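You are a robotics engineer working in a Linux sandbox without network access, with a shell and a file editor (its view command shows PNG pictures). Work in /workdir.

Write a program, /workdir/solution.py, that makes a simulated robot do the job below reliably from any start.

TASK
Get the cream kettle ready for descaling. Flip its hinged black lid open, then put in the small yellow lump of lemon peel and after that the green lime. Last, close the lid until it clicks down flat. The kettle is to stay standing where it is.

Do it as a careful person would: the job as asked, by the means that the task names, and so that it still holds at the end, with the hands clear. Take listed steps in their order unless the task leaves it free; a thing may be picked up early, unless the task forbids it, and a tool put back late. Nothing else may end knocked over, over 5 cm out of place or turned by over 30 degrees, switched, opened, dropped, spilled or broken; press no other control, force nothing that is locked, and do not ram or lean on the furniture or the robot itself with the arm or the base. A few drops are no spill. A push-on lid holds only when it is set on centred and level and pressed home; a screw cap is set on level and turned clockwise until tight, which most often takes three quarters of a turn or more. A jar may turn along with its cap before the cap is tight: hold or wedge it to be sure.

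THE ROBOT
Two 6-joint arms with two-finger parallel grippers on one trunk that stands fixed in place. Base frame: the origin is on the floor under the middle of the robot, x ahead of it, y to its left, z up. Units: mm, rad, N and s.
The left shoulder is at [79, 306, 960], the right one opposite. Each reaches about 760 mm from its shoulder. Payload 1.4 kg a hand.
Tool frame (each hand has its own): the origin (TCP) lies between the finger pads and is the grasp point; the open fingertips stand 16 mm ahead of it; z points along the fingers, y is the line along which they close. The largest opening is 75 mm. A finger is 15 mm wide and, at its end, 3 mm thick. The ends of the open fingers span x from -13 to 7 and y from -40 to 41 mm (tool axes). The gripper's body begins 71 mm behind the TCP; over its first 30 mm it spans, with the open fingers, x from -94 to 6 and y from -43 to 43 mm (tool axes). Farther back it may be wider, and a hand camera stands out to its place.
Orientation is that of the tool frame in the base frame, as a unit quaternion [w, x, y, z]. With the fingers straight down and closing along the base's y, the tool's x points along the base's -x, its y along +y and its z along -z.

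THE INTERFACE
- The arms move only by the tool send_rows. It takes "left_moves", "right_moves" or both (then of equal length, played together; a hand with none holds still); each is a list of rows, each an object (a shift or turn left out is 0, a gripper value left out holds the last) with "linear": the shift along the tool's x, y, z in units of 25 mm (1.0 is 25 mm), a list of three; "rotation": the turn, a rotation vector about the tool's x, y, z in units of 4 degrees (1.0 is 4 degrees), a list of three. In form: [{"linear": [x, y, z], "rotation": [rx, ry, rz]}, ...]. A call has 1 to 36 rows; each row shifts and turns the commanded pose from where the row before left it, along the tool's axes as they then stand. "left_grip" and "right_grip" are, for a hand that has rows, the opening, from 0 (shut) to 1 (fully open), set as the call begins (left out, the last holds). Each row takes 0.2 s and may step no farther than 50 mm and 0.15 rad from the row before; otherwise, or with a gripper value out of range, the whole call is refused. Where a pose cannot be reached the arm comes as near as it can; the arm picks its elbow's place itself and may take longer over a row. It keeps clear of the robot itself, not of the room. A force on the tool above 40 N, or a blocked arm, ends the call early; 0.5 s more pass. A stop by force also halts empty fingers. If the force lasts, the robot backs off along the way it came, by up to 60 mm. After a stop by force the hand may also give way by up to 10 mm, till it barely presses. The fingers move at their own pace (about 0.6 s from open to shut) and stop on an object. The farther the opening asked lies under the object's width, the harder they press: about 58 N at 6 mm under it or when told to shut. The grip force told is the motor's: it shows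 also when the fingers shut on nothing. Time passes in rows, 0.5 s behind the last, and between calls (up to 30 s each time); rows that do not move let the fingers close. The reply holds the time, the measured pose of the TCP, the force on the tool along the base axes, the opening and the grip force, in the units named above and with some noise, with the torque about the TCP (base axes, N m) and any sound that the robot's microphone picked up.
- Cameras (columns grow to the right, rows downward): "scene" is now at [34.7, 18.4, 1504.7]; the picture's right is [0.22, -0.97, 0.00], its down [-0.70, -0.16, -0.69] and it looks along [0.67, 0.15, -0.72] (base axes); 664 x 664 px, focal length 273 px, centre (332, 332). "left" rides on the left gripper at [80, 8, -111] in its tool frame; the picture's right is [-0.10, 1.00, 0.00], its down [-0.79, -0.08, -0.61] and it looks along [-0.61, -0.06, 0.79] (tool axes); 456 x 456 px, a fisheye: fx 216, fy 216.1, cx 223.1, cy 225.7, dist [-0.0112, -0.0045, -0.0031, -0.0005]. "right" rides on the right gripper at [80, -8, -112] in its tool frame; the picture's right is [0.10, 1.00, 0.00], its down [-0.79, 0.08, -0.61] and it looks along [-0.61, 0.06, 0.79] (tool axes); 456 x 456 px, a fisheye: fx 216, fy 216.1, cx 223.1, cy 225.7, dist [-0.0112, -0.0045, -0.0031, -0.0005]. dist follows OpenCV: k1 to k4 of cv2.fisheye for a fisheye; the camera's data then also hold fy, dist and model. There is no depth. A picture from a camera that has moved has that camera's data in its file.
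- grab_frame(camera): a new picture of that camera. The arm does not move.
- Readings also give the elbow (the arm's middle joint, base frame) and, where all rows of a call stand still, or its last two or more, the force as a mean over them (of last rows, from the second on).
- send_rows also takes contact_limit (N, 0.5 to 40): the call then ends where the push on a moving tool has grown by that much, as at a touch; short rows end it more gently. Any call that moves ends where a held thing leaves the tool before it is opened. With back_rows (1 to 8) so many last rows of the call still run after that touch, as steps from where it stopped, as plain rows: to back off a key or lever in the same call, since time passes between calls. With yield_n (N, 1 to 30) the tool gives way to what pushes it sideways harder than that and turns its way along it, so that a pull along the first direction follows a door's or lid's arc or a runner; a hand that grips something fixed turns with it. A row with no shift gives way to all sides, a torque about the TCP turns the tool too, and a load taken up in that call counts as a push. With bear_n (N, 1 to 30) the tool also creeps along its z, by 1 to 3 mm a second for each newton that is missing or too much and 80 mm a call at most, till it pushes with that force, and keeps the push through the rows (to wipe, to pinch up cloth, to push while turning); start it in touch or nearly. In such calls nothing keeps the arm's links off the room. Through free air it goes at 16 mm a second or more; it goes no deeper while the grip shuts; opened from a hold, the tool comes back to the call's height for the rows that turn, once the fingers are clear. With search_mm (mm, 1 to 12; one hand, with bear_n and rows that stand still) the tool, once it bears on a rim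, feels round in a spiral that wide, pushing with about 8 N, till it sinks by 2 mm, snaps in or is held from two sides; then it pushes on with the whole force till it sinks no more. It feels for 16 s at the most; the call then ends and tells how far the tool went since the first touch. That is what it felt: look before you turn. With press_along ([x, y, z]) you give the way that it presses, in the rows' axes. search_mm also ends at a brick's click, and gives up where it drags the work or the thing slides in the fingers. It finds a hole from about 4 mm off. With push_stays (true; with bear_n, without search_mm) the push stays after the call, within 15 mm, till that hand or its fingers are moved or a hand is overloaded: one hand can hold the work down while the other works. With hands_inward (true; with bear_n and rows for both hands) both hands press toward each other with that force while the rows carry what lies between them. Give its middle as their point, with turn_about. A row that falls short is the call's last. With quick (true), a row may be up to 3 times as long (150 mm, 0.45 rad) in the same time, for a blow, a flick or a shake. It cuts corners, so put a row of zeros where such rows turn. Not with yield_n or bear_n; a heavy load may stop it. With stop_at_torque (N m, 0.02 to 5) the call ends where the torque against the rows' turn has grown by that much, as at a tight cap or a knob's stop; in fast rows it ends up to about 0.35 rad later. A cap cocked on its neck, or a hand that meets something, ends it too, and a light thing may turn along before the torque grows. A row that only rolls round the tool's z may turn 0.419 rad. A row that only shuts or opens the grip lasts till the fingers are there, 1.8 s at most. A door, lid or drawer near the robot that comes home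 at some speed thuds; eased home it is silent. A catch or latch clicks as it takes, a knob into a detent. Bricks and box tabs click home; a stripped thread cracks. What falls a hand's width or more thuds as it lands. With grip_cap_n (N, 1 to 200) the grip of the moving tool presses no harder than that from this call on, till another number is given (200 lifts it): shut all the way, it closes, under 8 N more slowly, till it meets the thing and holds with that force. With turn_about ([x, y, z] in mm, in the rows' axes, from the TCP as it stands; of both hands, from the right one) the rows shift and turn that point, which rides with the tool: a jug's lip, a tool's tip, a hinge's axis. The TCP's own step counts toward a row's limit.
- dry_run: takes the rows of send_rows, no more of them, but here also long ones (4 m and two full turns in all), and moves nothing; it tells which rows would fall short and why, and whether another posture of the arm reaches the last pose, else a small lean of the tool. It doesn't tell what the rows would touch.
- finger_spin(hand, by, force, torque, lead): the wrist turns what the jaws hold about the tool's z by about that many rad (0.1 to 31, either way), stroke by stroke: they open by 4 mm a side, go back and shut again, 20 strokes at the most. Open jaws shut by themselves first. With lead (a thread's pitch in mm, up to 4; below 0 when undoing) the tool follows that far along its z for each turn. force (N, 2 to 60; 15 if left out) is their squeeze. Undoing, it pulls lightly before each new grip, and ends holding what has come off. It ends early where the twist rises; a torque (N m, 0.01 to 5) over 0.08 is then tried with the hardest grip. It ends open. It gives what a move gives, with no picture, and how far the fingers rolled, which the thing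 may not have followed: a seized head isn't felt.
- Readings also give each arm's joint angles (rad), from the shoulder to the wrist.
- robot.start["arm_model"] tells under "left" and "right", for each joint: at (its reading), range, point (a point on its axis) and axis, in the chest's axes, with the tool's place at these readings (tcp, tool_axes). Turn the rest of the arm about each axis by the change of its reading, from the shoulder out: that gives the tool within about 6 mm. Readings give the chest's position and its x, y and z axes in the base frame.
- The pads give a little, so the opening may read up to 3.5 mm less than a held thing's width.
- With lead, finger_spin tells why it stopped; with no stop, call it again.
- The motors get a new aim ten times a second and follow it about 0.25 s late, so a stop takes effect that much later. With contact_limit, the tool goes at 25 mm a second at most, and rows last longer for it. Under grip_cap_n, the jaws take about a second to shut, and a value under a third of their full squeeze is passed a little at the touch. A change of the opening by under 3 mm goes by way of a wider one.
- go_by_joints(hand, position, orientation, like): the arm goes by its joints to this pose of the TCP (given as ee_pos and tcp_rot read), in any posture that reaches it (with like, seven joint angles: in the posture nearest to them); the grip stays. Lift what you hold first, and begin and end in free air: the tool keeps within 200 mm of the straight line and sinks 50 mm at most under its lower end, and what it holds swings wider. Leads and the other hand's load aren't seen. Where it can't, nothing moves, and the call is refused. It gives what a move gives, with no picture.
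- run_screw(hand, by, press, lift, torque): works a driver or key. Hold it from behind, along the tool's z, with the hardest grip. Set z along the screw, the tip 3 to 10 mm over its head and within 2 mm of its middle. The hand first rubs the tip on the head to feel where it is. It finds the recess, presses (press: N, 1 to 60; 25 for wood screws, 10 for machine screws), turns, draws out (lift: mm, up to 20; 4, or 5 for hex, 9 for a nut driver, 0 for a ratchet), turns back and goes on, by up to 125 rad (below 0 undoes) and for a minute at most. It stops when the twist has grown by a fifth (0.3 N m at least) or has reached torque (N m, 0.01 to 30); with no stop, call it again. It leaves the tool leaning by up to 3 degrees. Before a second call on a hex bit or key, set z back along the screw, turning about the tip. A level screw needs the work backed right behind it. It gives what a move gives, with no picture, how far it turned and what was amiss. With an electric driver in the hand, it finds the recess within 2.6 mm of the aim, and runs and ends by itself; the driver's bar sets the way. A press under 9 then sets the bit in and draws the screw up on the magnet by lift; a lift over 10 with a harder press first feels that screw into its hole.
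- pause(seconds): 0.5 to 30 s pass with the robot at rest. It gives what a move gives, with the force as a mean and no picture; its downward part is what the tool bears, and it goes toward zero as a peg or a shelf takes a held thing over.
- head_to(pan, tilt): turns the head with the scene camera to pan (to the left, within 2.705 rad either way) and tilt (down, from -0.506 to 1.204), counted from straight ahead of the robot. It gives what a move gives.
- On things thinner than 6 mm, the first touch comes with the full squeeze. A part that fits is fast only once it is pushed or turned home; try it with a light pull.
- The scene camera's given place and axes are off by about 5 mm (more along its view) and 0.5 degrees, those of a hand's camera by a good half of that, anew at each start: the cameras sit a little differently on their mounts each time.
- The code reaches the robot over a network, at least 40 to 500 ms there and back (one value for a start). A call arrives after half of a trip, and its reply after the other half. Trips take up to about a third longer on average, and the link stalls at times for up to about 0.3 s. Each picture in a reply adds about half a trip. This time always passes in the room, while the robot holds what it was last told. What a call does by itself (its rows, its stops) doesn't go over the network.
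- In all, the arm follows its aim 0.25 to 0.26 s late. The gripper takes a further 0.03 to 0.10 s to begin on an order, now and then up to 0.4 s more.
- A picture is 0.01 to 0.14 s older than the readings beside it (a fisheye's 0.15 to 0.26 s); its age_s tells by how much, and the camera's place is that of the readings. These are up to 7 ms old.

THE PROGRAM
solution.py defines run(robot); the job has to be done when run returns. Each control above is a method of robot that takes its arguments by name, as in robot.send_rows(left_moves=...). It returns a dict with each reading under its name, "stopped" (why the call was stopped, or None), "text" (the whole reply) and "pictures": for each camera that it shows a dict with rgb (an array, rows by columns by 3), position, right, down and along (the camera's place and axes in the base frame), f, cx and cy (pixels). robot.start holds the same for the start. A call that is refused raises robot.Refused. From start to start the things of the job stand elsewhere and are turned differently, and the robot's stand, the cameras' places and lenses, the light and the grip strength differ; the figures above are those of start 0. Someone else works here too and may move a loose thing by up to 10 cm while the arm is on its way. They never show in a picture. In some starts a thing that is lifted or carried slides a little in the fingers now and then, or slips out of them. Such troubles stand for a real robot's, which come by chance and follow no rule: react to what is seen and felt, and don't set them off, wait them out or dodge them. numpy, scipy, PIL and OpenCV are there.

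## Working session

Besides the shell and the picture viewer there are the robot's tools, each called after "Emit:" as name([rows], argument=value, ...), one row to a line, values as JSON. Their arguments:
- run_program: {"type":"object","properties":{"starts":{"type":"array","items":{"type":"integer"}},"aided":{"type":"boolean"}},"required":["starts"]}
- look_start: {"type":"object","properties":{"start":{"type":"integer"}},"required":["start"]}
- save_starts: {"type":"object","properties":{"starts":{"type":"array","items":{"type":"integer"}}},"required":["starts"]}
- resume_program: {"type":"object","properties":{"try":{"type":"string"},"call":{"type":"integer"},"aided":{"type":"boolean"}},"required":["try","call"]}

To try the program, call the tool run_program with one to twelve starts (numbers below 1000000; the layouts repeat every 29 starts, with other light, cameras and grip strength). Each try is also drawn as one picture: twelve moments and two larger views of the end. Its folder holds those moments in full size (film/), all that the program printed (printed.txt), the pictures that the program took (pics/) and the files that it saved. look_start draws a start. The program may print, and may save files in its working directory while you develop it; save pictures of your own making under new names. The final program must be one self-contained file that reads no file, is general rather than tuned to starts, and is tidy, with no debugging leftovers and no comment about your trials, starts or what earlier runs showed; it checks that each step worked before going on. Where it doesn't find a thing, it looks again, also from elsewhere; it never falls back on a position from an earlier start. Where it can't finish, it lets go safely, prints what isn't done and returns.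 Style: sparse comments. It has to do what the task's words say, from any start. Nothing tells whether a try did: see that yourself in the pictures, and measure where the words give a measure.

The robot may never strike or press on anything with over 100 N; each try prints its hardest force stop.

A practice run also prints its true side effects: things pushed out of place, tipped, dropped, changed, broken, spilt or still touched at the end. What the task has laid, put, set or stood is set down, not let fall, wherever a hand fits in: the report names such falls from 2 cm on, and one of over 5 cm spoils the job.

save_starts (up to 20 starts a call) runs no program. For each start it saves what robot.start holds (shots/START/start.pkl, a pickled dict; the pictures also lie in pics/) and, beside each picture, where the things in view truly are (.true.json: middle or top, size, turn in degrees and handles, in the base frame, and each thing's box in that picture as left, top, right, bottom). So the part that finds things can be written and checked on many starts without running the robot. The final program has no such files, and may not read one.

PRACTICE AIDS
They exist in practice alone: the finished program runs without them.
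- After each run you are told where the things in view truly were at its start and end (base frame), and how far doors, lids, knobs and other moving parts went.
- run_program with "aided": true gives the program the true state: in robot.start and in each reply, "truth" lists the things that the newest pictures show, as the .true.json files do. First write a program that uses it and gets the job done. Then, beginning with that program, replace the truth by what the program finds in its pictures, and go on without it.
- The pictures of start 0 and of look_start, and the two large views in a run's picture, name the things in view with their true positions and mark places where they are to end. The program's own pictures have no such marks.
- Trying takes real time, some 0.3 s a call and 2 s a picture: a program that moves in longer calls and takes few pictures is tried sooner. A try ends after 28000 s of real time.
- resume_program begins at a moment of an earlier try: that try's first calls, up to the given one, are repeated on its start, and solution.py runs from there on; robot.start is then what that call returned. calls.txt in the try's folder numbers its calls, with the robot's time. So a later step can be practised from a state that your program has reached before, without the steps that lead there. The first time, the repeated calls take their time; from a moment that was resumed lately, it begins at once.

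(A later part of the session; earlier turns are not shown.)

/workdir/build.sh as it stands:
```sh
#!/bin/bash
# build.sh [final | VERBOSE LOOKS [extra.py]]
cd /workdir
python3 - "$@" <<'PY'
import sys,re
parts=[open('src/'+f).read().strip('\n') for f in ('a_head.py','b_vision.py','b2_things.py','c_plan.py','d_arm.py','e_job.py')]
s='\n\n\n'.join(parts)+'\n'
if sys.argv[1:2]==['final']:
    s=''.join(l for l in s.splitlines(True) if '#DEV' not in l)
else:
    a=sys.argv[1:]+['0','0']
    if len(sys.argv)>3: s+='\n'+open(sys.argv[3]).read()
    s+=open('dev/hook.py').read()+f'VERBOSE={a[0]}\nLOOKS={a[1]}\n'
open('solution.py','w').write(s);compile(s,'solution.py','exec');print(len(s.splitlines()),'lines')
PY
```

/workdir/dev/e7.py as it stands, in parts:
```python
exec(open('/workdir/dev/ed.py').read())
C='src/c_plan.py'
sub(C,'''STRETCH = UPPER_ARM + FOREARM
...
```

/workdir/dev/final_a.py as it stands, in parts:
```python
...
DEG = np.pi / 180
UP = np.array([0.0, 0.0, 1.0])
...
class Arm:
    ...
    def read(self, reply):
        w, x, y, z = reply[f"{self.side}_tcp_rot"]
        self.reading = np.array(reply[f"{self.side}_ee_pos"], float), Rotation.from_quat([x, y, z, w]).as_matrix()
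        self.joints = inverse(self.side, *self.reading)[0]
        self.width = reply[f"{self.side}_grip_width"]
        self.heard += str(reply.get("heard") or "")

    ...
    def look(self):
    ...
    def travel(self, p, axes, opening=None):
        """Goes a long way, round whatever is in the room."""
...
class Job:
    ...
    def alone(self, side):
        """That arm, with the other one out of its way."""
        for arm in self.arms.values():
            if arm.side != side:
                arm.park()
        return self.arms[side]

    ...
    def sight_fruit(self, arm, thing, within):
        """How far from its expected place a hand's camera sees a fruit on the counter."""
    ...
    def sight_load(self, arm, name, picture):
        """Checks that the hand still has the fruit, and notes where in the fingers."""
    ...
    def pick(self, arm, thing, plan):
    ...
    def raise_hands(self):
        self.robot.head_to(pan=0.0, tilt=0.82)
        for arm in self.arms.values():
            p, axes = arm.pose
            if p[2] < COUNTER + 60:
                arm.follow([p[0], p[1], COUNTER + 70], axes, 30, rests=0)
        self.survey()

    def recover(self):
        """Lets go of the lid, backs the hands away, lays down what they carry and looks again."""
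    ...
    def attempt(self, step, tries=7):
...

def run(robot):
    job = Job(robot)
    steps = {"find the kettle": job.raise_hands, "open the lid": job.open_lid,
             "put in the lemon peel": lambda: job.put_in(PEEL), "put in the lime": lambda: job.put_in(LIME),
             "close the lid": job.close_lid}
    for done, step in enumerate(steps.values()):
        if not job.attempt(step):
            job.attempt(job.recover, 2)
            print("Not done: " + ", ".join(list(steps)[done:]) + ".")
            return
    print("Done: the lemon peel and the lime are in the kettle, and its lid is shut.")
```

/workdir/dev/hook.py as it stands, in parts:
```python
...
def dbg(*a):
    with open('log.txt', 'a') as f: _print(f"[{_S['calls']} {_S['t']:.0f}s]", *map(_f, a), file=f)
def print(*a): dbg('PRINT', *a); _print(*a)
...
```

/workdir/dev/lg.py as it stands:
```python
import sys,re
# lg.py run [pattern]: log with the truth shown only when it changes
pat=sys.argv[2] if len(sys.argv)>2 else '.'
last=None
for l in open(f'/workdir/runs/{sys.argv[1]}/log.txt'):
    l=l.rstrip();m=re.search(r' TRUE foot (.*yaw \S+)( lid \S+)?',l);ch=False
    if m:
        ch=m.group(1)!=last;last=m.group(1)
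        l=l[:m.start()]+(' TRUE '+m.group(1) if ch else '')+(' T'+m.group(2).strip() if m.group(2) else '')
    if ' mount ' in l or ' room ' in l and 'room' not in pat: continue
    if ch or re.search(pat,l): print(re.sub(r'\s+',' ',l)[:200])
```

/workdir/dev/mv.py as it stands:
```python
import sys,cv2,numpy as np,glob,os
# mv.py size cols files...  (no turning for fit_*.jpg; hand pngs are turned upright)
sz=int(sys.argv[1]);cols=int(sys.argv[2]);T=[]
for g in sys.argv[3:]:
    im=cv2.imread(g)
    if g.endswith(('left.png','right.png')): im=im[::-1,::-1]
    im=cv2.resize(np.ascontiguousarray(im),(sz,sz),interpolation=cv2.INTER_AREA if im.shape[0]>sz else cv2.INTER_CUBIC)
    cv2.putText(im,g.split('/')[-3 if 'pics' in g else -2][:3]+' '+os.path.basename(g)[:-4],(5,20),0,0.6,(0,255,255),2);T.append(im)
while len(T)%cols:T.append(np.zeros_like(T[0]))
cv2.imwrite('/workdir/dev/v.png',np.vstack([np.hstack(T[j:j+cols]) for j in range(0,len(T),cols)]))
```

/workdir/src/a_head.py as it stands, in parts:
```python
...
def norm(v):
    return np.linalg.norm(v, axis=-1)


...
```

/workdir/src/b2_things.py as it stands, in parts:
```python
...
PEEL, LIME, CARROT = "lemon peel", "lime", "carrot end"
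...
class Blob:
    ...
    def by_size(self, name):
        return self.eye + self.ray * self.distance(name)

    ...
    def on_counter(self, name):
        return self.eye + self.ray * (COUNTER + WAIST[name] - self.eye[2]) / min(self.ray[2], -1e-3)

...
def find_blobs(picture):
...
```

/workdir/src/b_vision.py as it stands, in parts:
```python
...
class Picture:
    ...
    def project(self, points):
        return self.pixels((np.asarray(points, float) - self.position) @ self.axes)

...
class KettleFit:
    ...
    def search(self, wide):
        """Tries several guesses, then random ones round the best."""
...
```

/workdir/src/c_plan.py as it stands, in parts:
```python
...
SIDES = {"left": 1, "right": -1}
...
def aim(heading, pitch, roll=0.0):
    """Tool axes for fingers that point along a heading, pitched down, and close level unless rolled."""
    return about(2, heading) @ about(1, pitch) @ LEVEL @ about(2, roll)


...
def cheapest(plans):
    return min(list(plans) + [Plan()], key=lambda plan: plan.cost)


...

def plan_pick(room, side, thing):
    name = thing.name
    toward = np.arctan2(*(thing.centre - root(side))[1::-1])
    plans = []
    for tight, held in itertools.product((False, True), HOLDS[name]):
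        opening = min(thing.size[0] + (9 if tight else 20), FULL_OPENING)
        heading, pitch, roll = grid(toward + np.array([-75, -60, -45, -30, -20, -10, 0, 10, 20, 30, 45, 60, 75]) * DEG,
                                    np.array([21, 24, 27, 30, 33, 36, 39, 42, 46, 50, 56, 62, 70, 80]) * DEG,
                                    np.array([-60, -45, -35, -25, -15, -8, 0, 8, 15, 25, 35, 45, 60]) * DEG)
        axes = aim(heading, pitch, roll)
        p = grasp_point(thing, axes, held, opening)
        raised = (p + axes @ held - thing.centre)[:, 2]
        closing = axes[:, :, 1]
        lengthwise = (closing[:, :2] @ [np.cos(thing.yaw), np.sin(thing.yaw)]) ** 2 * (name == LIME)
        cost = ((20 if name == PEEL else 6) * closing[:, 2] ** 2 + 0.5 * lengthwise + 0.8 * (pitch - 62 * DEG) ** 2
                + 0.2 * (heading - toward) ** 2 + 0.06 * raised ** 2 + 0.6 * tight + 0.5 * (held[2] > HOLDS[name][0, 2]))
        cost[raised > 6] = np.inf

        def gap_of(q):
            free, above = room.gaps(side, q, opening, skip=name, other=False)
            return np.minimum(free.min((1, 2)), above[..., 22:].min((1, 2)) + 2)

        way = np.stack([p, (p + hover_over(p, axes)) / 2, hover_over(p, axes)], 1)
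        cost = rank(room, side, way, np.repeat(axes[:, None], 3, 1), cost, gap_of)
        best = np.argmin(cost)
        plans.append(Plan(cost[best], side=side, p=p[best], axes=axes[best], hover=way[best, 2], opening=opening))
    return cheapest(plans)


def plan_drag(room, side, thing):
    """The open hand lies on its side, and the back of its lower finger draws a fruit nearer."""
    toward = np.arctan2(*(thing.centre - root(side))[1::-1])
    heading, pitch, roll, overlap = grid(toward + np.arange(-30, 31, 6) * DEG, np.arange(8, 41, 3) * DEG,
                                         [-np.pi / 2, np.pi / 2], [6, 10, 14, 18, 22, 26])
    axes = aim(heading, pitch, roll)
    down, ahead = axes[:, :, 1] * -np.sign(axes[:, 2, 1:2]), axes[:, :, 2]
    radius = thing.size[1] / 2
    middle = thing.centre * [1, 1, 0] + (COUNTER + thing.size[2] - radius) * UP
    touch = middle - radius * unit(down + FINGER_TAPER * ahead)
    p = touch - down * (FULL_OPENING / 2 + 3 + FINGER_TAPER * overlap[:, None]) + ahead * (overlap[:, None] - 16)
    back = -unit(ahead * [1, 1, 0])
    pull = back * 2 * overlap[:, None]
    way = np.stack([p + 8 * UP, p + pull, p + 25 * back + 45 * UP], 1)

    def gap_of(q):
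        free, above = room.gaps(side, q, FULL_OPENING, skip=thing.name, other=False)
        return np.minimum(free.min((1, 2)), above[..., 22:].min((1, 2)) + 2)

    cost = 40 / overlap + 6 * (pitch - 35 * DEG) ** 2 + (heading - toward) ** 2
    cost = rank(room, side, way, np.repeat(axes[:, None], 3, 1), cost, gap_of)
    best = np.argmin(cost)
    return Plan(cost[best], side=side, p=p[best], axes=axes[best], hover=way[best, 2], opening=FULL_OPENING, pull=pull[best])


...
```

Emit:
run_program(starts=[218,224], aided=true)

```text
start 218: the program ran to its end; ended at 173 s after 89 calls; force stops 0; side effects: none; picture: runs/037_start218/film.png
truly, at the start (base frame, mm): kettle lid middle [619.0, -78.0, 1113.0], turned to -0.0 degrees (shut 0.0, open 82.0); lemon peel middle [629.0, 256.0, 925.0], turned 170.0 degrees; kettle middle [595.0, -92.0, 1012.0], turned -149.0 degrees; lime middle [754.0, -339.0, 937.0], turned -71.0 degrees; carrot end middle [610.0, -328.0, 925.0], turned 0.0 degrees; kettle switch middle [525.0, -22.0, 936.0], turned to -0.0 degrees (shut 0.0, open 14.0); top snack drawer middle [735.0, 65.0, 746.0], slid to 0.0 (shut 0.0, open 475.0)
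truly, at the end (base frame, mm): kettle lid middle [619.0, -79.0, 1113.0], turned to -0.0 degrees (shut 0.0, open 82.0); kettle middle [594.0, -92.0, 1012.0], turned -149.0 degrees; carrot end middle [610.0, -328.0, 925.0], turned 0.0 degrees
truly, parts that move: kettle lid turns from 0 (shut) to 82 (open) degrees: -0 at the start, -0 to 82 on the way, -0 at the end; kettle switch turns from 0 (shut) to 14 (open) degrees: -0 at the start, -0 to -0 on the way, 0 at the end; top snack drawer slides from 0 (shut) to 475 (open) mm: 0 at the start, 0 to 0 on the way, 0 at the end; salad spinner crank turns from 0 (shut) to 360 (open) degrees: 0 at the start, 0 to 0 on the way, 0 at the end; salad spinner lid turns from 0 (shut) to 100 (open) degrees: -0 at the start, -0 to -0 on the way, -0 at the end; spinner basket turns from 0 (shut) to 360 (open) degrees: 0 at the start, 0 to 0 on the way, 0 at the end
Done: the lemon peel and the lime are in the kettle, and its lid is shut.
cpu 21 calls 89 time 172.9

start 224: the program ran to its end; ended at 181 s after 92 calls; force stops 0; side effects: none; picture: runs/037_start224/film.png
truly, at the start (base frame, mm): kettle lid middle [444.0, 52.0, 1113.0], turned to -0.0 degrees (shut 0.0, open 82.0); lemon peel middle [654.0, 176.0, 925.0], turned 146.0 degrees; kettle middle [469.0, 39.0, 1012.0], turned -26.0 degrees; lime middle [657.0, -236.0, 937.0], turned -27.0 degrees; carrot end middle [460.0, -201.0, 925.0], turned 0.0 degrees; kettle switch middle [449.0, -58.0, 936.0], turned to -0.0 degrees (shut 0.0, open 14.0); top snack drawer middle [585.0, 115.0, 746.0], slid to 0.0 (shut 0.0, open 475.0)
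truly, at the end (base frame, mm): kettle lid middle [445.0, 52.0, 1113.0], turned to -0.0 degrees (shut 0.0, open 82.0); kettle middle [470.0, 39.0, 1012.0], turned -26.0 degrees; carrot end middle [460.0, -201.0, 925.0], turned 0.0 degrees
truly, parts that move: kettle lid turns from 0 (shut) to 82 (open) degrees: -0 at the start, -0 to 82 on the way, -0 at the end; kettle switch turns from 0 (shut) to 14 (open) degrees: -0 at the start, -0 to -0 on the way, 0 at the end; top snack drawer slides from 0 (shut) to 475 (open) mm: 0 at the start, 0 to 0 on the way, 0 at the end; salad spinner crank turns from 0 (shut) to 360 (open) degrees: 0 at the start, 0 to 0 on the way, 0 at the end; salad spinner lid turns from 0 (shut) to 100 (open) degrees: -0 at the start, -0 to -0 on the way, -0 at the end; middle snack drawer slides from 0 (shut) to 475 (open) mm: 0 at the start, 0 to 0 on the way, 0 at the end; spinner basket turns from 0 (shut) to 360 (open) degrees: 0 at the start, 0 to 0 on the way, 0 at the end
Trouble: the lid isn't down flat
Done: the lemon peel and the lime are in the kettle, and its lid is shut.
cpu 17 calls 92 time 181.0
```

```bash
cd /workdir && cp dev/final_a.py solution.py; python3 dev/lg.py 037_start218 | grep -A32 "fetch lime" | cut -c1-170 | head -48; echo; python3 dev/lg.py 037_start224 | grep -A40 " close " | grep -v settle | cut -c1-170
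```

```text
[47 87s] fetch lime (inf 5.98) {left=2.22 right=6.13}
[47 87s] plan {cost=5.98 side=right p=[ 745.6 -328.5 943.3] axes=hpr[8, 30, -25] hover=[ 694.1 -335.4 995.3] opening=75.00}
[48 96s] right 19 rows [ 695.4 -344. 990.9] F [-3.4 -0.2 -0.6] w 74.80
[49 96s] sight fruit lime 1.15 [-11.9 -1.8 2.3] (1.27 1.00 1.13 0.71)
[49 96s] fetch lime (inf 7.38) {left=2.22 right=6.13}
[49 96s] plan {cost=7.38 side=right p=[ 745.4 -328.5 946.1] axes=hpr[8, 27, -35] hover=[ 692.4 -335.7 995.3] opening=68.00}
[50 98s] right 4 rows [ 707. -342.4 987.2] F [-2.9 -0.2 0.9] w 68.00
[51 98s] sight fruit lime 2.03 [ 1.5 0.7 -0.5] (1.26 1.00 1.10 0.71)
[52 100s] right 4 rows [ 733.7 -339.2 960.3] F [-7.4 -0.4 -1.5] w 68.00
[52 100s] settle [ 1.9 1.4 -3.3]
[53 101s] right 2 rows [ 737.3 -337.8 960.5] F [-5.9 -0.4 -0.1] w 68.00
[53 101s] settle [-1.7 -0. -3.5]
[54 101s] sight fruit lime 2.89 [ 3.4 1.8 -2.2] (1.23 1.00 1.08 0.70)
[55 103s] right 4 rows [ 748.3 -336.8 946.1] F [-5.4 -0.4 -0.1] w 68.00
[55 103s] settle [-0.2 -0.6 -1.7]
[56 104s] right 2 rows [ 748.1 -337.5 944.3] F [-7.9 0.4 -0.2] w 68.00
[56 104s] settle [0. 0.1 0.1]
[57 105s] right 4 rows [ 756.3 -337.4 938.6] F [-1.6 0.5 1.2] w 68.00
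[58 105s] sight fruit lime 3.17 [-0.4 0.6 -1.2] (1.23 0.81 1.08 0.70)
[58 105s] at fruit [ 0.2 0.5 -0.4] [-0.1 0.5 0.4]
[59 107s] right 2 rows [ 757.3 -337.3 936.9] F [-13.7 -0.5 1.3] w 52.80
[60 110s] right 10 rows [ 703. -342.3 970.1] F [ 7.4 -0.7 0.2] w 52.60
[61 110s] load 3 [ 4.4 -0.8 11.1 29.5] 52.60
[61 110s] plan {cost=5.93 side=right place=[ -4. 0. 333.] axes=hpr[-14, -10, 15] opening=63.60}
[62 119s] right 26 rows [ 537.4 -50. 1248. ] F [ 1. -1.7 1.3] w 50.70
[63 119s] sight right q 0.80 shift [-8.8 3.1 2.8] turn [-0.2 1. -0.5] lid 82.5 Tlid 81.9
[63 119s] learnt [-2.3 1.4 1.2] [-6. 1. 1.] moved [ 9.4 -1.6 0.2] left [ 0. -0.1 0. ]
[63 119s] load 3 [ 1.4 -0.1 9.1 29.5] 50.70
[64 121s] right 4 rows [ 574.9 -58.9 1241.4] F [-4. -3. -2.8] w 50.70
[64 121s] settle [2.2 0.2 3.7]
[65 122s] right 2 rows [ 577.8 -58.3 1243.9] F [-9.3 -6.9 -5.5] w 50.70
[65 122s] settle [-0.7 -0.4 1.2]
[66 122s] sight right q 0.63 shift [ 1.3 -0.5 -0.6] turn [-0.5 -0.1 -0.4] lid 82.3 Tlid 81.9
[66 122s] learnt [-1.9 1.6 1.9] [-7.4 1.4 2.1] moved [-1.1 1.6 0.2] left [ 0. -0. 0.]
[66 122s] load 3 [ 1.4 -0.1 9.1 29.5] 50.70
[67 124s] right 7 rows [ 629.6 -73.5 1235.1] F [-6.1 -3.3 -4.2] w 50.70
[68 126s] right 2 rows [ 629.2 -72.8 1236.1] F [-5.2 -2.7 -3.1] w 50.70

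[67 129s] close {cost=0.53 side=right hold=(1.44 0.17 0.17 1.43)} {cost=inf}
[68 135s] right 24 rows [ 509.8 -50.7 1207.6] F [-4.5 -0.7 -2.5] w 52.30
[69 135s] sight right q 0.82 shift [-5.4 -5.3 -0.5] turn [ 0.3 -1.8 1.8] lid 82.2 Tlid 81.9
[69 135s] learnt [ 1.4 -2.4 1.9] [ 1.6 3.6 -0.6] moved [ 9.9 4.8 -0.6] left [ 0. 0. -0.1]
[70 137s] right 4 rows [ 500.7 -13.9 1199.6] F [ 3.8 -0.2 2.3] w 52.30
[71 137s] sight right q 0.82 shift [-0.4 0.5 -0.3] turn [-0. -0. -0.4] lid 82.3 Tlid 81.9
[71 137s] learnt [ 1.6 -2. 1.7] [ 2.1 3.1 -0. ] moved [-0.9 -0.5 0.3] left [-0. 0. -0.]
[72 139s] right 4 rows [ 497.9 10.6 1197.7] F [ 0.2 -0.9 2.6] w 52.30
[73 140s] right 2 rows [ 499.7 9.1 1197. ] F [-1.1 -0.7 1.1] w 52.30
[74 141s] right 2 rows [ 498.8 9.9 1193.9] F [-1.5 -0.4 -0.5] w 52.30
[75 142s] right 2 rows [ 500.2 8.6 1194.4] F [-5.8 -1.8 -3.3] w 52.30
[76 145s] right 2 rows [ 500.6 8.8 1195.2] F [-4. -0.6 -0.5] w 23.30
[77 152s] right 30 rows [ 424.4 53.4 1144.1] F [5.2 2.4 2.4] w 23.30 click
[77 152s] swing 0.00 [-4.2 -2.7 3. ]
[78 153s] right 2 rows [ 424.3 53.3 1144. ] F [4.2 2.8 1.1] w 52.30
[79 155s] right 6 rows [ 393.4 2.9 1172.1] F [2.5 2.8 1.7] w 52.30
[80 155s] lid by right q 0.63 shift [ 3.7 2.2 -1.8] turn [ 0.4 0.3 -1. ] lid 22.4 Tlid -0.0
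[80 155s] PRINT Trouble: the lid isn't down flat
[81 157s] right 7 rows [ 358.7 -53. 1202.1] F [-0.6 0.4 -3. ] w 52.30
[82 163s] right 23 rows [ 304.5 -504.3 1070.1] F [-3.4 2. -5.7] w 52.30
[83 163s] survey q 0.86 shift [-2.5 -2. 5.2] turn [-0.1 0.1 -0.8] lid 0.9 Tlid -0.0
[84 169s] left 23 rows [ 427.4 59.1 1193.9] F [-2.7 1.2 -2.5] w 9.90
[85 169s] sight left q 0.88 shift [-1. 0.5 0.1] turn [0.1 0.1 0.2] lid 0.0 Tlid -0.0
[85 169s] learnt [-0.3 -1. -0.4] [-5.7 1.9 -0.2] moved [ 0.9 -1.3 0.2] left [-0. 0. -0.]
[86 170s] left 3 rows [ 426.8 60.3 1170.3] F [ 2.9 -1.7 2.7] w 9.90
[87 171s] left 2 rows [ 426.2 61.8 1173.6] F [-1.7 1.9 -4.5] w 9.90
[88 174s] left 8 rows [ 425.3 60.5 1154.4] F [ 2.5 -1.8 3.1] w 9.90
[89 175s] left 4 rows [ 425. 62.9 1194.6] F [-4.5 3.3 -7.8] w 9.90
[90 175s] lid by left q 0.91 shift [0.9 0.7 0.7] turn [0. 0. 0.1] lid 0.1 Tlid -0.0
[91 181s] left 23 rows [ 305.3 505. 1069.4] F [4.2 2.6 3.2] w 9.90
[92 181s] survey q 0.86 shift [-2.1 -1.9 5.2] turn [-0.1 0.1 -1. ] lid 0.9 Tlid -0.0
[92 181s] PRINT Done: the lemon peel and the lime are in the kettle, and its lid is shut.
[92 181s] PRINT cpu 17 calls 92 time 181.00
```

```bash
cd /workdir && python3 - <<'EOF'
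s=open('src/c_plan.py').read()
f=s[s.index('def plan_pick('):s.index('def plan_drag(')]
f=f.replace('def plan_pick(room, side, thing):','def forced_pick(room, side, thing, off):')
f=f.replace("0.5 * lengthwise","30 * (np.arccos(np.sqrt(lengthwise.clip(0, 1))) - off) ** 2").replace("HOLDS[name]):","[np.array([2.0, 0, 11])]):").replace("(pitch - 62 * DEG) ** 2","(pitch - 35 * DEG) ** 2 * 4")
open('dev/x_grip.py','w').write('# practice harness: oblique fingertip grips on the lime at several squeezes\n'+f+'''
def run(robot):
    global FRUIT_SQUEEZE
    job = Job(robot); job.raise_hands()
    forces = [18, 35, 10, 55, 35, 18, 55, 10]
    k = int(abs(robot.start['left_ee_pos'][0]) * 10) % 4
    for i, force in enumerate(forces[k:] + forces[:k]):
        FRUIT_SQUEEZE = force
        try:
            thing = job.room.things[LIME]
            plan = cheapest(forced_pick(job.room, side, thing, 28 * DEG) for side in SIDES)
            arm = job.alone(plan.side)
            arm.travel(plan.hover, plan.axes, plan.opening)
            arm.shift -= job.sight_fruit(arm, thing, 45)
            job.pick(arm, thing, plan)
            w0, l0 = arm.width, arm.load[:3].copy()
            h = np.arctan2(plan.axes[1, 2], plan.axes[0, 2])
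            try:
                for _ in range(2):
                    arm.travel(plan.p + 130 * UP, aim(h, 12 * DEG))
                    arm.travel(plan.hover, plan.axes)
                job.sight_load(arm, LIME, arm.look())
                dbg('GRIP force', force, 'cost', plan.cost, 'w', w0, arm.width, 'load', l0, arm.load[:3] - l0)
            except Trouble as t:
                dbg('GRIP force', force, 'cost', plan.cost, 'w', w0, 'load', l0, 'FAILED', t)
            job.recover()
        except (Trouble, KeyError, AttributeError) as t:
            dbg('GRIP force', force, 'no trial', repr(t)); job.attempt(job.recover, 2)
''')
EOF
./build.sh 0 0 dev/x_grip.py
```

```text
1838 lines
```

Emit:
run_program(starts=[5,13,27,101], aided=true)

```text
start 5: the program ran to its end; ended at 453 s after 202 calls; force stops 0; side effects: lime basket broken; picture: runs/038_start5/film.png
truly, at the start (base frame, mm): kettle lid middle [460.0, -118.0, 1113.0], turned to -0.0 degrees (shut 0.0, open 82.0); lemon peel middle [579.0, 57.0, 925.0], turned 164.0 degrees; kettle middle [488.0, -120.0, 1012.0], turned -4.0 degrees; lime middle [553.0, -383.0, 937.0], turned -6.0 degrees; carrot end middle [350.0, -370.0, 925.0], turned 0.0 degrees; kettle switch middle [505.0, -218.0, 936.0], turned to -0.0 degrees (shut 0.0, open 14.0); top snack drawer middle [535.0, 65.0, 746.0], slid to 0.0 (shut 0.0, open 475.0)
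truly, at the end (base frame, mm): kettle lid middle [460.0, -118.0, 1113.0], turned to -0.0 degrees (shut 0.0, open 82.0); lemon peel middle [579.0, 57.0, 925.0], turned 164.0 degrees; kettle middle [488.0, -120.0, 1012.0], turned -4.0 degrees; lime middle [529.0, -317.0, 937.0], turned -139.0 degrees; carrot end middle [350.0, -370.0, 925.0], turned 0.0 degrees; kettle switch middle [505.0, -218.0, 936.0], turned to -0.0 degrees (shut 0.0, open 14.0)
truly, parts that move: kettle lid turns from 0 (shut) to 82 (open) degrees: -0 at the start, -0 to -0 on the way, -0 at the end; kettle switch turns from 0 (shut) to 14 (open) degrees: -0 at the start, -0 to -0 on the way, -0 at the end; top snack drawer slides from 0 (shut) to 475 (open) mm: 0 at the start, 0 to 0 on the way, 0 at the end; salad spinner crank turns from 0 (shut) to 360 (open) degrees: 0 at the start, 0 to 0 on the way, 0 at the end; spinner basket turns from 0 (shut) to 360 (open) degrees: 0 at the start, 0 to 0 on the way, 0 at the end; salad spinner lid turns from 0 (shut) to 100 (open) degrees: -0 at the start, -0 to -0 on the way, -0 at the end
cpu 35 calls 202 time 452.7

start 13: the program ran to its end; ended at 473 s after 209 calls; force stops 0; side effects: lime basket broken; picture: runs/038_start13/film.png
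truly, at the start (base frame, mm): kettle lid middle [546.0, 49.0, 1113.0], turned to -0.0 degrees (shut 0.0, open 82.0); lemon peel middle [589.0, 190.0, 925.0], turned 68.0 degrees; kettle middle [518.0, 44.0, 1012.0], turned -170.0 degrees; lime middle [446.0, -148.0, 937.0], turned 11.0 degrees; carrot end middle [406.0, -270.0, 925.0], turned 0.0 degrees; kettle switch middle [477.0, 135.0, 936.0], turned to -0.0 degrees (shut 0.0, open 14.0); top snack drawer middle [585.0, 165.0, 746.0], slid to 0.0 (shut 0.0, open 475.0)
truly, at the end (base frame, mm): kettle lid middle [546.0, 49.0, 1113.0], turned to -0.0 degrees (shut 0.0, open 82.0); lemon peel middle [589.0, 190.0, 925.0], turned 68.0 degrees; kettle middle [518.0, 44.0, 1012.0], turned -170.0 degrees; lime middle [415.0, -116.0, 937.0], turned 124.0 degrees; carrot end middle [406.0, -270.0, 925.0], turned 0.0 degrees; kettle switch middle [477.0, 135.0, 936.0], turned to -0.0 degrees (shut 0.0, open 14.0)
truly, parts that move: kettle lid turns from 0 (shut) to 82 (open) degrees: -0 at the start, -0 to -0 on the way, -0 at the end; kettle switch turns from 0 (shut) to 14 (open) degrees: -0 at the start, -0 to -0 on the way, -0 at the end; top snack drawer slides from 0 (shut) to 475 (open) mm: 0 at the start, 0 to 0 on the way, 0 at the end; spinner basket turns from 0 (shut) to 360 (open) degrees: 0 at the start, 0 to 0 on the way, 0 at the end; salad spinner crank turns from 0 (shut) to 360 (open) degrees: 0 at the start, 0 to 0 on the way, 0 at the end; salad spinner lid turns from 0 (shut) to 100 (open) degrees: -0 at the start, -0 to -0 on the way, -0 at the end
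cpu 39 calls 209 time 472.9

start 27: the program ran to its end; ended at 422 s after 204 calls; force stops 0; side effects: lime basket broken; picture: runs/038_start27/film.png
truly, at the start (base frame, mm): kettle lid middle [555.0, 14.0, 1113.0], turned to -0.0 degrees (shut 0.0, open 82.0); lemon peel middle [728.0, 173.0, 925.0], turned 120.0 degrees; kettle middle [571.0, 37.0, 1012.0], turned 55.0 degrees; lime middle [566.0, -240.0, 937.0], turned 174.0 degrees; carrot end middle [412.0, -168.0, 925.0], turned -45.0 degrees; kettle switch middle [664.0, 0.0, 936.0], turned to -0.0 degrees (shut 0.0, open 14.0); salad spinner middle [728.0, -432.0, 991.0], turned 135.0 degrees
truly, at the end (base frame, mm): kettle lid middle [555.0, 14.0, 1113.0], turned to -0.0 degrees (shut 0.0, open 82.0); lemon peel middle [728.0, 173.0, 925.0], turned 120.0 degrees; kettle middle [571.0, 37.0, 1012.0], turned 55.0 degrees; lime middle [504.0, -236.0, 937.0], turned 45.0 degrees; carrot end middle [412.0, -168.0, 925.0], turned -45.0 degrees; salad spinner crank middle [729.0, -418.0, 1085.0], turned to 0.0 degrees (shut 0.0, open 360.0); salad spinner middle [728.0, -432.0, 991.0], turned 135.0 degrees; salad spinner lid middle [737.0, -423.0, 1065.0], turned to -0.0 degrees (shut 0.0, open 100.0); spinner basket middle [735.0, -424.0, 976.0], turned to 0.0 degrees (shut 0.0, open 360.0)
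truly, parts that move: kettle lid turns from 0 (shut) to 82 (open) degrees: -0 at the start, -0 to -0 on the way, -0 at the end; kettle switch turns from 0 (shut) to 14 (open) degrees: -0 at the start, -0 to -0 on the way, -0 at the end; spinner basket turns from 0 (shut) to 360 (open) degrees: 0 at the start, 0 to 0 on the way, 0 at the end; salad spinner crank turns from 0 (shut) to 360 (open) degrees: 0 at the start, 0 to 0 on the way, 0 at the end; salad spinner lid turns from 0 (shut) to 100 (open) degrees: -0 at the start, -0 to -0 on the way, -0 at the end
cpu 34 calls 204 time 421.1

start 101: the program ran to its end; ended at 301 s after 150 calls; force stops 0; side effects: lime basket broken; picture: runs/038_start101/film.png
truly, at the start (base frame, mm): kettle lid middle [434.0, 79.0, 1113.0], turned to -0.0 degrees (shut 0.0, open 82.0); lemon peel middle [378.0, 228.0, 925.0], turned -115.0 degrees; kettle middle [435.0, 51.0, 1012.0], turned -86.0 degrees; lime middle [530.0, -216.0, 937.0], turned -164.0 degrees; kettle switch middle [341.0, 20.0, 936.0], turned to -0.0 degrees (shut 0.0, open 14.0); carrot end middle [410.0, -209.0, 925.0], turned 0.0 degrees; top snack drawer middle [535.0, 115.0, 746.0], slid to 0.0 (shut 0.0, open 475.0)
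truly, at the end (base frame, mm): kettle lid middle [434.0, 79.0, 1113.0], turned to -0.0 degrees (shut 0.0, open 82.0); lemon peel middle [378.0, 228.0, 925.0], turned -115.0 degrees; kettle middle [435.0, 51.0, 1012.0], turned -86.0 degrees; lime middle [437.0, -223.0, 935.0], turned -88.0 degrees; carrot end middle [408.0, -208.0, 925.0], turned -1.0 degrees
truly, parts that move: kettle lid turns from 0 (shut) to 82 (open) degrees: -0 at the start, -0 to -0 on the way, -0 at the end; kettle switch turns from 0 (shut) to 14 (open) degrees: -0 at the start, -0 to -0 on the way, 0 at the end; top snack drawer slides from 0 (shut) to 475 (open) mm: 0 at the start, 0 to 0 on the way, 0 at the end; spinner basket turns from 0 (shut) to 360 (open) degrees: 0 at the start, 0 to 0 on the way, 0 at the end; salad spinner crank turns from 0 (shut) to 360 (open) degrees: 0 at the start, 0 to 0 on the way, 0 at the end; salad spinner lid turns from 0 (shut) to 100 (open) degrees: -0 at the start, -0 to -0 on the way, -0 at the end
cpu 28 calls 150 time 301.0
```

```bash
cd /workdir && cp dev/final_a.py solution.py; grep -h GRIP runs/038_*/log.txt | sed -E 's/^\[[^]]*\] //' | tr -s ' ' | sort -k3,3n | cut -c1-170
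```

```text
GRIP force 10 cost 0.64 w 50.70 50.70 load [ 1.5 -1.1 11.2] [ 0.4 -0.3 0.3]
GRIP force 10 cost 0.65 w 42.60 load [ 5.5 -2.9 6.3] FAILED the left arm was stopped: stopped in row 7 (left hand): the held thing left the tool; the commanded pose is no
GRIP force 10 cost 0.67 w 47.10 47.10 load [3.7 1.4 8.3] [ 1.3 -0. 0.8]
GRIP force 10 cost 0.69 w 51.10 51.10 load [ 2.5 1. 10.9] [0. 0.1 0. ]
GRIP force 10 cost 0.69 w 51.60 51.10 load [1.8 2. 8.5] [ 1.8 -0.3 1.2]
GRIP force 10 cost 0.70 w 52.30 52.30 load [ 3.8 -0.3 9.7] [0.2 0.2 0.1]
GRIP force 10 cost 0.72 w 44.70 44.70 load [ 0.3 -0.7 8.8] [-0. -0. -0.]
GRIP force 10 no trial Trouble('the lime is not where it was')
GRIP force 18 cost 0.62 w 46.70 46.60 load [-1.9 -0.2 7.4] [-0.1 -0.1 -0.1]
GRIP force 18 cost 0.63 w 51.00 50.90 load [ 2.6 -1.3 12.2] [-0.1 -0.4 -0.1]
GRIP force 18 cost 0.66 w 44.60 44.60 load [3.8 1. 9.5] [0.2 0.1 0.1]
GRIP force 18 cost 0.67 w 33.60 33.60 load [14.4 -4.3 12. ] [-0. 0.2 0. ]
GRIP force 18 cost 0.68 w 48.10 48.10 load [-2.1 0.2 7.8] [-0.1 -0.1 -0.1]
GRIP force 18 cost 0.82 w 50.20 49.90 load [ 0.3 -0.3 8.7] [-0. 0.2 -0. ]
GRIP force 18 cost 0.95 w 50.90 50.90 load [ 0.5 1.5 10. ] [ 0.3 -0.5 0.3]
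GRIP force 18 no trial Trouble('the left arm was stopped: stopped in row 14 (left hand): the held thing left the tool; the commanded pose is now the measured one')
GRIP force 18 no trial Trouble('the lime is not where it was')
GRIP force 35 cost 0.62 w 49.70 48.70 load [3.8 1.5 7.5] [ 0. -0.6 0.1]
GRIP force 35 cost 0.63 w 44.00 44.00 load [-7.7 -1.5 2.5] [-0.4 0.2 -0.3]
GRIP force 35 cost 0.64 w 45.30 45.30 load [0.7 1.7 9.7] [ 0.1 -0. 0.1]
GRIP force 35 cost 0.64 w 49.00 49.50 load [ 2.4 -1.2 9.9] [-0.2 0.1 -0.1]
GRIP force 35 cost 0.69 w 49.20 49.10 load [ 3.5 -0.1 8.7] [-0. 0.3 -0. ]
GRIP force 35 cost 0.70 w 47.90 47.90 load [4.4 1.7 7.4] [ 0.1 -0.3 0.1]
GRIP force 35 cost 0.95 w 46.40 46.40 load [1.1 0.8 7.8] [-0.2 0.5 -0.2]
GRIP force 35 cost 0.95 w 49.90 50.20 load [-2.7 0.6 5.2] [-0.2 0.1 -0.1]
GRIP force 55 cost 0.63 w 41.50 39.70 load [ 7. -2. 12.3] [ 0.1 -0.2 0. ]
GRIP force 55 cost 0.67 w 43.00 42.70 load [-3. 1.6 6.4] [0.2 0.3 0.1]
GRIP force 55 cost 0.67 w 43.50 43.40 load [ 1.6 1.5 10. ] [-0. -0.1 0. ]
GRIP force 55 cost 0.68 w 41.50 41.20 load [ 3. -2.4 7. ] [-0.1 -0.1 -0.1]
GRIP force 55 cost 0.70 w 39.90 39.90 load [-5. 0.5 7.9] [0. 0.1 0. ]
GRIP force 55 cost 0.71 w 42.20 42.00 load [5.3 1. 8.2] [ 0.3 -0.1 0.2]
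GRIP force 55 cost 0.79 w 41.30 41.30 load [4.2 0.6 7.6] [0.1 0.6 0. ]
GRIP force 55 no trial Trouble('the lime is not where it was')
```

```bash
cd /workdir && for d in runs/038_*; do if grep -q "left the tool\|not where" $d/log.txt; then echo == $d; python3 dev/lg.py $(basename $d) 'GRIP|left the tool|at fruit|sight fruit|load|rows' | grep -B9 -A1 -E "left the tool|GRIP force .* not where" | cut -c1-165; fi; done | head -90
```

```text
== runs/038_start101
[114 203s] right 2 rows [ 458.1 -224.1 950.3] F [-0.4 0.5 1. ] w 46.40
[116 206s] load 3 [ 1.1 0.8 7.8 29.5] 46.40
[121 217s] load 3 [ 0.9 1.3 7.6 29.5] 46.40
[121 217s] GRIP force 35 cost 0.95 w 46.40 46.40 load [1.1 0.8 7.8] [-0.2 0.5 -0.2]
[122 218s] right 2 rows [ 407.2 -225.7 1011.8] F [-3.2 -0.7 -3.8] w 46.40
[126 227s] right 2 rows [ 457. -225.5 947.9] F [-1.7 0.6 0.6] w 74.70
[130 242s] left 35 rows [ 409.5 -98.9 1131.2] F [-4.7 5.1 -4.6] w 75.00
[131 244s] left 8 rows [ 429. -154.6 1009. ] F [-3.3 3.4 0. ] w 75.00
[132 244s] sight fruit lime inf None None
[132 244s] GRIP force 18 no trial Trouble('the lime is not where it was')
[137 264s] left 35 rows [ 408. -90.6 1148.7] F [-4.9 4.9 -5.3] w 75.00
[138 266s] left 9 rows [ 431. -156. 1007.] F [0.2 0.3 2.9] w 75.00
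[139 266s] sight fruit lime inf None None
[139 266s] GRIP force 55 no trial Trouble('the lime is not where it was')
[144 286s] left 35 rows [ 406.2 -92.4 1150. ] F [-0.9 2.1 -0.2] w 75.00
[145 288s] left 9 rows [ 430. -155.9 1005.6] F [0.6 0.6 1.9] w 75.00
[146 288s] sight fruit lime inf None None
[146 288s] GRIP force 10 no trial Trouble('the lime is not where it was')
== runs/038_start13
[138 322s] sight fruit lime 0.25 [-10.8 6.3 7.4] (1.22 0.98 1.26 0.67)
[140 324s] sight fruit lime 0.23 [ 3.3 -8.4 -5.3] (1.19 1.00 1.24 0.65)
[145 329s] sight fruit lime 0.07 [ 1.3 -1.3 -1.3] (1.18 0.96 1.24 0.71)
[145 329s] at fruit [-1.1 1.1 -3.3] [3.5 0.1 1.1]
[146 333s] left 2 rows [ 428.1 -175.2 953.6] F [-6.7 9.3 -0.6] w 38.30
[148 336s] load 3 [14.4 -4.3 12. 29.5] 33.60
[153 348s] load 3 [14.4 -4. 12. 29.5] 33.60
[153 348s] GRIP force 18 cost 0.67 w 33.60 33.60 load [14.4 -4.3 12. ] [-0. 0.2 0. ]
[154 349s] left 2 rows [ 390.4 -141.3 1008.2] F [-3. 5.2 -3.1] w 33.60
[157 358s] left 14 rows [ 435.1 -175.7 958.9] F [ 8. -9.7 3.5] w 24.20 stopped in row 14 (left hand): the held thing left the tool; the commanded pose is now the mea
[157 358s] GRIP force 18 no trial Trouble('the left arm was stopped: stopped in row 14 (left hand): the held thing left the tool; the commanded pose is now the measu
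[158 359s] left 2 rows [ 435.4 -176.9 958.8] F [ 2.7 -4.1 1.9] w 52.20
--
[187 422s] left 2 rows [ 406.2 -172.1 950.5] F [ 0.1 -0.4 -0.5] w 74.40
[192 443s] left 35 rows [ 401.8 -70.5 1130.1] F [-0.1 1.6 1.5] w 74.40
[193 445s] left 8 rows [ 351.8 -129.5 1016. ] F [0.3 1.8 0.9] w 74.40
[194 445s] sight fruit lime 0.22 [-18.4 7.7 12. ] (1.18 1.00 1.22 0.66)
[197 449s] sight fruit lime 0.06 [ 0.7 -5.3 -5.4] (1.20 0.94 1.23 0.64)
[200 452s] sight fruit lime 0.10 [ 1.5 -1. -2.5] (1.22 0.95 1.25 0.68)
[200 452s] at fruit [-2.7 1.3 1.9] [ 0.5 -0.3 -3.5]
[201 456s] left 2 rows [ 408.5 -158.4 946.5] F [-1.5 2. 0.1] w 42.60
[203 459s] load 3 [ 5.5 -2.9 6.3 29.5] 42.60
[204 462s] left 8 rows [ 400.3 -154.5 1056.2] F [ 2. -3.5 1.4] w 32.90 stopped in row 7 (left hand): the held thing left the tool; the commanded pose is now the meas
[204 462s] GRIP force 10 cost 0.65 w 42.60 load [ 5.5 -2.9 6.3] FAILED the left arm was stopped: stopped in row 7 (left hand): the held thing left the tool; the comm
[205 463s] left 2 rows [ 399.3 -155.6 1056. ] F [0.1 0.6 0.6] w 51.70
```

```bash
cd /workdir && ls runs/038_start101/pics/*.png | tail -7; f=$(ls runs/038_start101/pics/*.png | tail -7 | tr '\n' ' '); python3 dev/mv.py 456 4 $f; python3 dev/lg.py 038_start101 'room' | tail -4 | cut -c1-260; grep " room " runs/038_start101/log.txt | tail -2
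```

```text
runs/038_start101/pics/157_scene.png
runs/038_start101/pics/160_left.png
runs/038_start101/pics/165_scene.png
runs/038_start101/pics/168_left.png
runs/038_start101/pics/173_scene.png
runs/038_start101/pics/176_left.png
runs/038_start101/pics/181_scene.png
[129 233s] room [445. 92.3 914. ] yaw 274.2 {lime=([ 446.7 -209.3 937. ] (437.00 -223.00 935.00)) lemon peel=([389. 237.5 921.5] (378.00 228.00 925.00)) carrot end=([ 426.8 -199.9 921.5] (408.00 -208.
[136 255s] room [444.9 92.3 914. ] yaw 274.2 {lime=([ 446.7 -209.2 937. ] (437.00 -223.00 935.00)) lemon peel=([389. 237.5 921.5] (378.00 228.00 925.00)) carrot end=([ 426.8 -199.8 921.5] (408.00 -208
[143 277s] room [444.9 92.3 914. ] yaw 274.2 {lime=([ 446.7 -209.2 937. ] (437.00 -223.00 935.00)) lemon peel=([389. 237.5 921.5] (378.00 228.00 925.00)) carrot end=([ 426.8 -199.8 921.5] (408.00 -208
[150 301s] room [444.9 92.4 914. ] yaw 274.2 {lime=([ 446.7 -209.2 937. ] (437.00 -223.00 935.00)) lemon peel=([389. 237.5 921.5] (378.00 228.00 925.00)) carrot end=([ 426.8 -199.8 921.5] (408.00 -208
[143 277s] room [444.9  92.3 914. ] yaw 274.2 {lime=([ 446.7 -209.2  937. ] (437.00 -223.00 935.00)) lemon peel=([389.  237.5 921.5] (378.00 228.00 925.00)) carrot end=([ 426.8 -199.8  921.5] (408.00 -208.00 925.00))}
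[150 301s] room [444.9  92.4 914. ] yaw 274.2 {lime=([ 446.7 -209.2  937. ] (437.00 -223.00 935.00)) lemon peel=([389.  237.5 921.5] (378.00 228.00 925.00)) carrot end=([ 426.8 -199.8  921.5] (408.00 -208.00 925.00))}
```

View /workdir/dev/v.png

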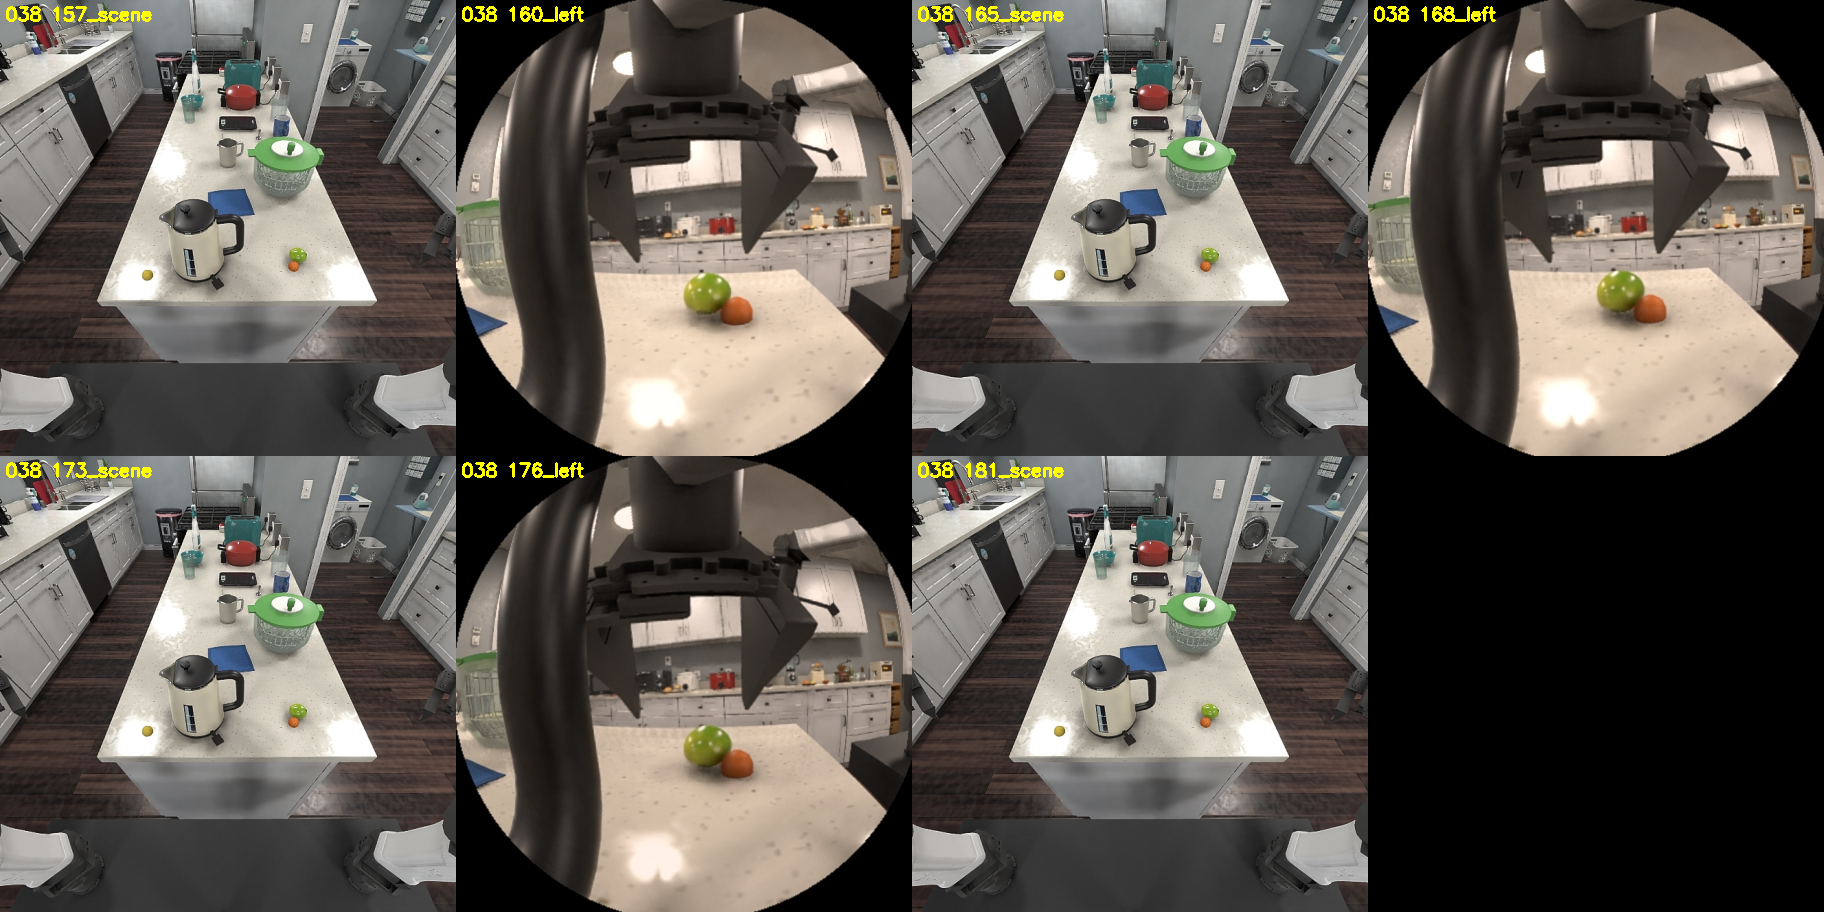

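```bash
cd /workdir && cat > dev/t_touch.py <<'EOF'
import sys,json,cv2,numpy as np
sys.path.insert(0,'/workdir')
exec(''.join(l for f in ('a_head.py','b_vision.py','b2_things.py') for l in open('/workdir/src/'+f) if '#DEV' not in l))
np.set_printoptions(precision=1,suppress=True)
def load(f):
    d=json.load(open(f[:-4]+'.json')); d['rgb']=cv2.imread(f)[:,:,::-1]; return Picture(d)
if __name__=='__main__':
  for f in sys.argv[1:]:
    p=load(f); print(f,p.position)
    for b in find_blobs(p):
        if norm(b.by_size(LIME)-p.position)<900: print('  px',p.project(p.position+100*b.ray),'size',b.by_size(LIME),'counter',b.on_counter(LIME),'minor %.1f major %.1f g/r %.2f'%(b.minor/DEG,b.major/DEG,b.green_to_red))
EOF
OMP_NUM_THREADS=1 python3 dev/t_touch.py runs/038_start101/pics/160_left.png runs/038_start101/pics/157_scene.png runs/036_start218/pics/081_right.png
```

```text
runs/038_start101/pics/160_left.png [ 396.   -20.7 1008. ]
  px [202.4 160.7] size [ 436.9 -259.9  942.6] counter [ 440.3 -280.2  937. ] minor 5.4 major 6.6 g/r 1.19
  px [176.1 144.5] size [ 412.5 -361.8  884.1] counter [ 405.5 -216.1  937. ] minor 3.7 major 4.6 g/r 0.58
  px [202.  160.4] size [ 436.6 -261.1  941.9] counter [ 439.6 -278.8  937. ] minor 5.3 major 6.7 g/r 1.18
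  px [ 66.9 237. ] size [  18.5 -724.9 1025.5] counter [-33139.8 -62582.2   2560.7] minor 1.7 major 2.3 g/r 0.74
  px [176.1 144.5] size [ 412.5 -361.6  884.1] counter [ 405.5 -216.1  937. ] minor 3.7 major 4.6 g/r 0.58
  px [201.5 159.9] size [ 435.5 -258.   942. ] counter [ 438.5 -276.2  937. ] minor 5.4 major 6.9 g/r 1.18
  px [ 66.3 237.2] size [  60.2 -643.  1023.8] counter [-33317.9 -62485.5   2597.8] minor 1.9 major 2.3 g/r 0.77
  px [176.1 144.5] size [ 412.5 -361.6  884.1] counter [ 405.5 -216.1  937. ] minor 3.7 major 4.6 g/r 0.58
runs/038_start101/pics/157_scene.png [  35.9    0.1 1503.4]
  px [432.4 372.3] size [ 432.7 -202.1  956.3] counter [ 446.7 -209.3  937. ] minor 1.9 major 2.0 g/r 1.22
  px [432.4 372.3] size [ 432.7 -202.1  956.3] counter [ 446.7 -209.3  937. ] minor 1.9 major 2.0 g/r 1.22
  px [432.4 372.3] size [ 432.7 -202.1  956.3] counter [ 446.7 -209.3  937. ] minor 1.9 major 2.0 g/r 1.22
runs/036_start218/pics/081_right.png [ 460.  -361.6 1043. ]
  px [226.6 149.6] size [ 609.2 -320.5  936.3] counter [ 608.2 -320.8  937. ] minor 7.2 major 8.0 g/r 1.24
  px [217.  111.2] size [ 654.  -329.7  852.7] counter [ 568.1 -343.8  937. ] minor 4.9 major 5.3 g/r 0.58
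  px [226.6 149.2] size [ 609.2 -320.5  935.9] counter [ 607.7 -320.9  937. ] minor 7.2 major 8.1 g/r 1.23
  px [217.  111.2] size [ 654.  -329.6  852.7] counter [ 568.1 -343.8  937. ] minor 4.9 major 5.3 g/r 0.58
  px [226.3 148.9] size [ 606.2 -321.7  937.8] counter [ 607.3 -321.4  937. ] minor 7.3 major 8.1 g/r 1.22
  px [217.  111.2] size [ 654.  -329.6  852.7] counter [ 568.1 -343.8  937. ] minor 4.9 major 5.3 g/r 0.58
```

```bash
cd /workdir && cat runs/02[89]_*/log.txt runs/03[0-47]_*/log.txt | grep -E " load [0-9]" | python3 -c "
import sys,re,numpy as np
R=[]
for l in sys.stdin:
    m=re.search(r'load (\d+) \[([^]]*)\] ([\d.]+)',l)
    if m: R.append([int(m.group(1))]+[float(v) for v in m.group(2).split()]+[float(m.group(3))])
R=np.array(R);np.set_printoptions(precision=1,suppress=True)
for r in (16,29.5):
    A=R[R[:,4]==r];print(r,len(A),'unseen',(A[:,0]==0).sum());print(np.percentile(A[:,[1,2,3,5]],[0,2,10,50,90,98,100],axis=0))
"
```

```text
16 142 unseen 0
[[ 0.8 -2.1  7.4 21.4]
 [ 1.5 -1.6  7.7 26.9]
 [ 2.  -1.   8.6 29.4]
 [ 4.5 -0.4 10.5 29.9]
 [ 7.6  0.5 12.7 30.2]
 [ 9.4  1.2 13.6 30.5]
 [ 9.4  2.2 13.9 30.8]]
29.5 150 unseen 0
[[-4.6 -2.5 -3.2 42.7]
 [-3.2 -2.2 -0.8 43.7]
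 [-1.4 -0.7  0.2 44.1]
 [ 1.4  0.5  3.1 45.9]
 [ 4.2  1.8 10.1 52.5]
 [ 6.5  2.4 13.2 55.4]
 [ 7.1  2.9 13.7 55.5]]
```

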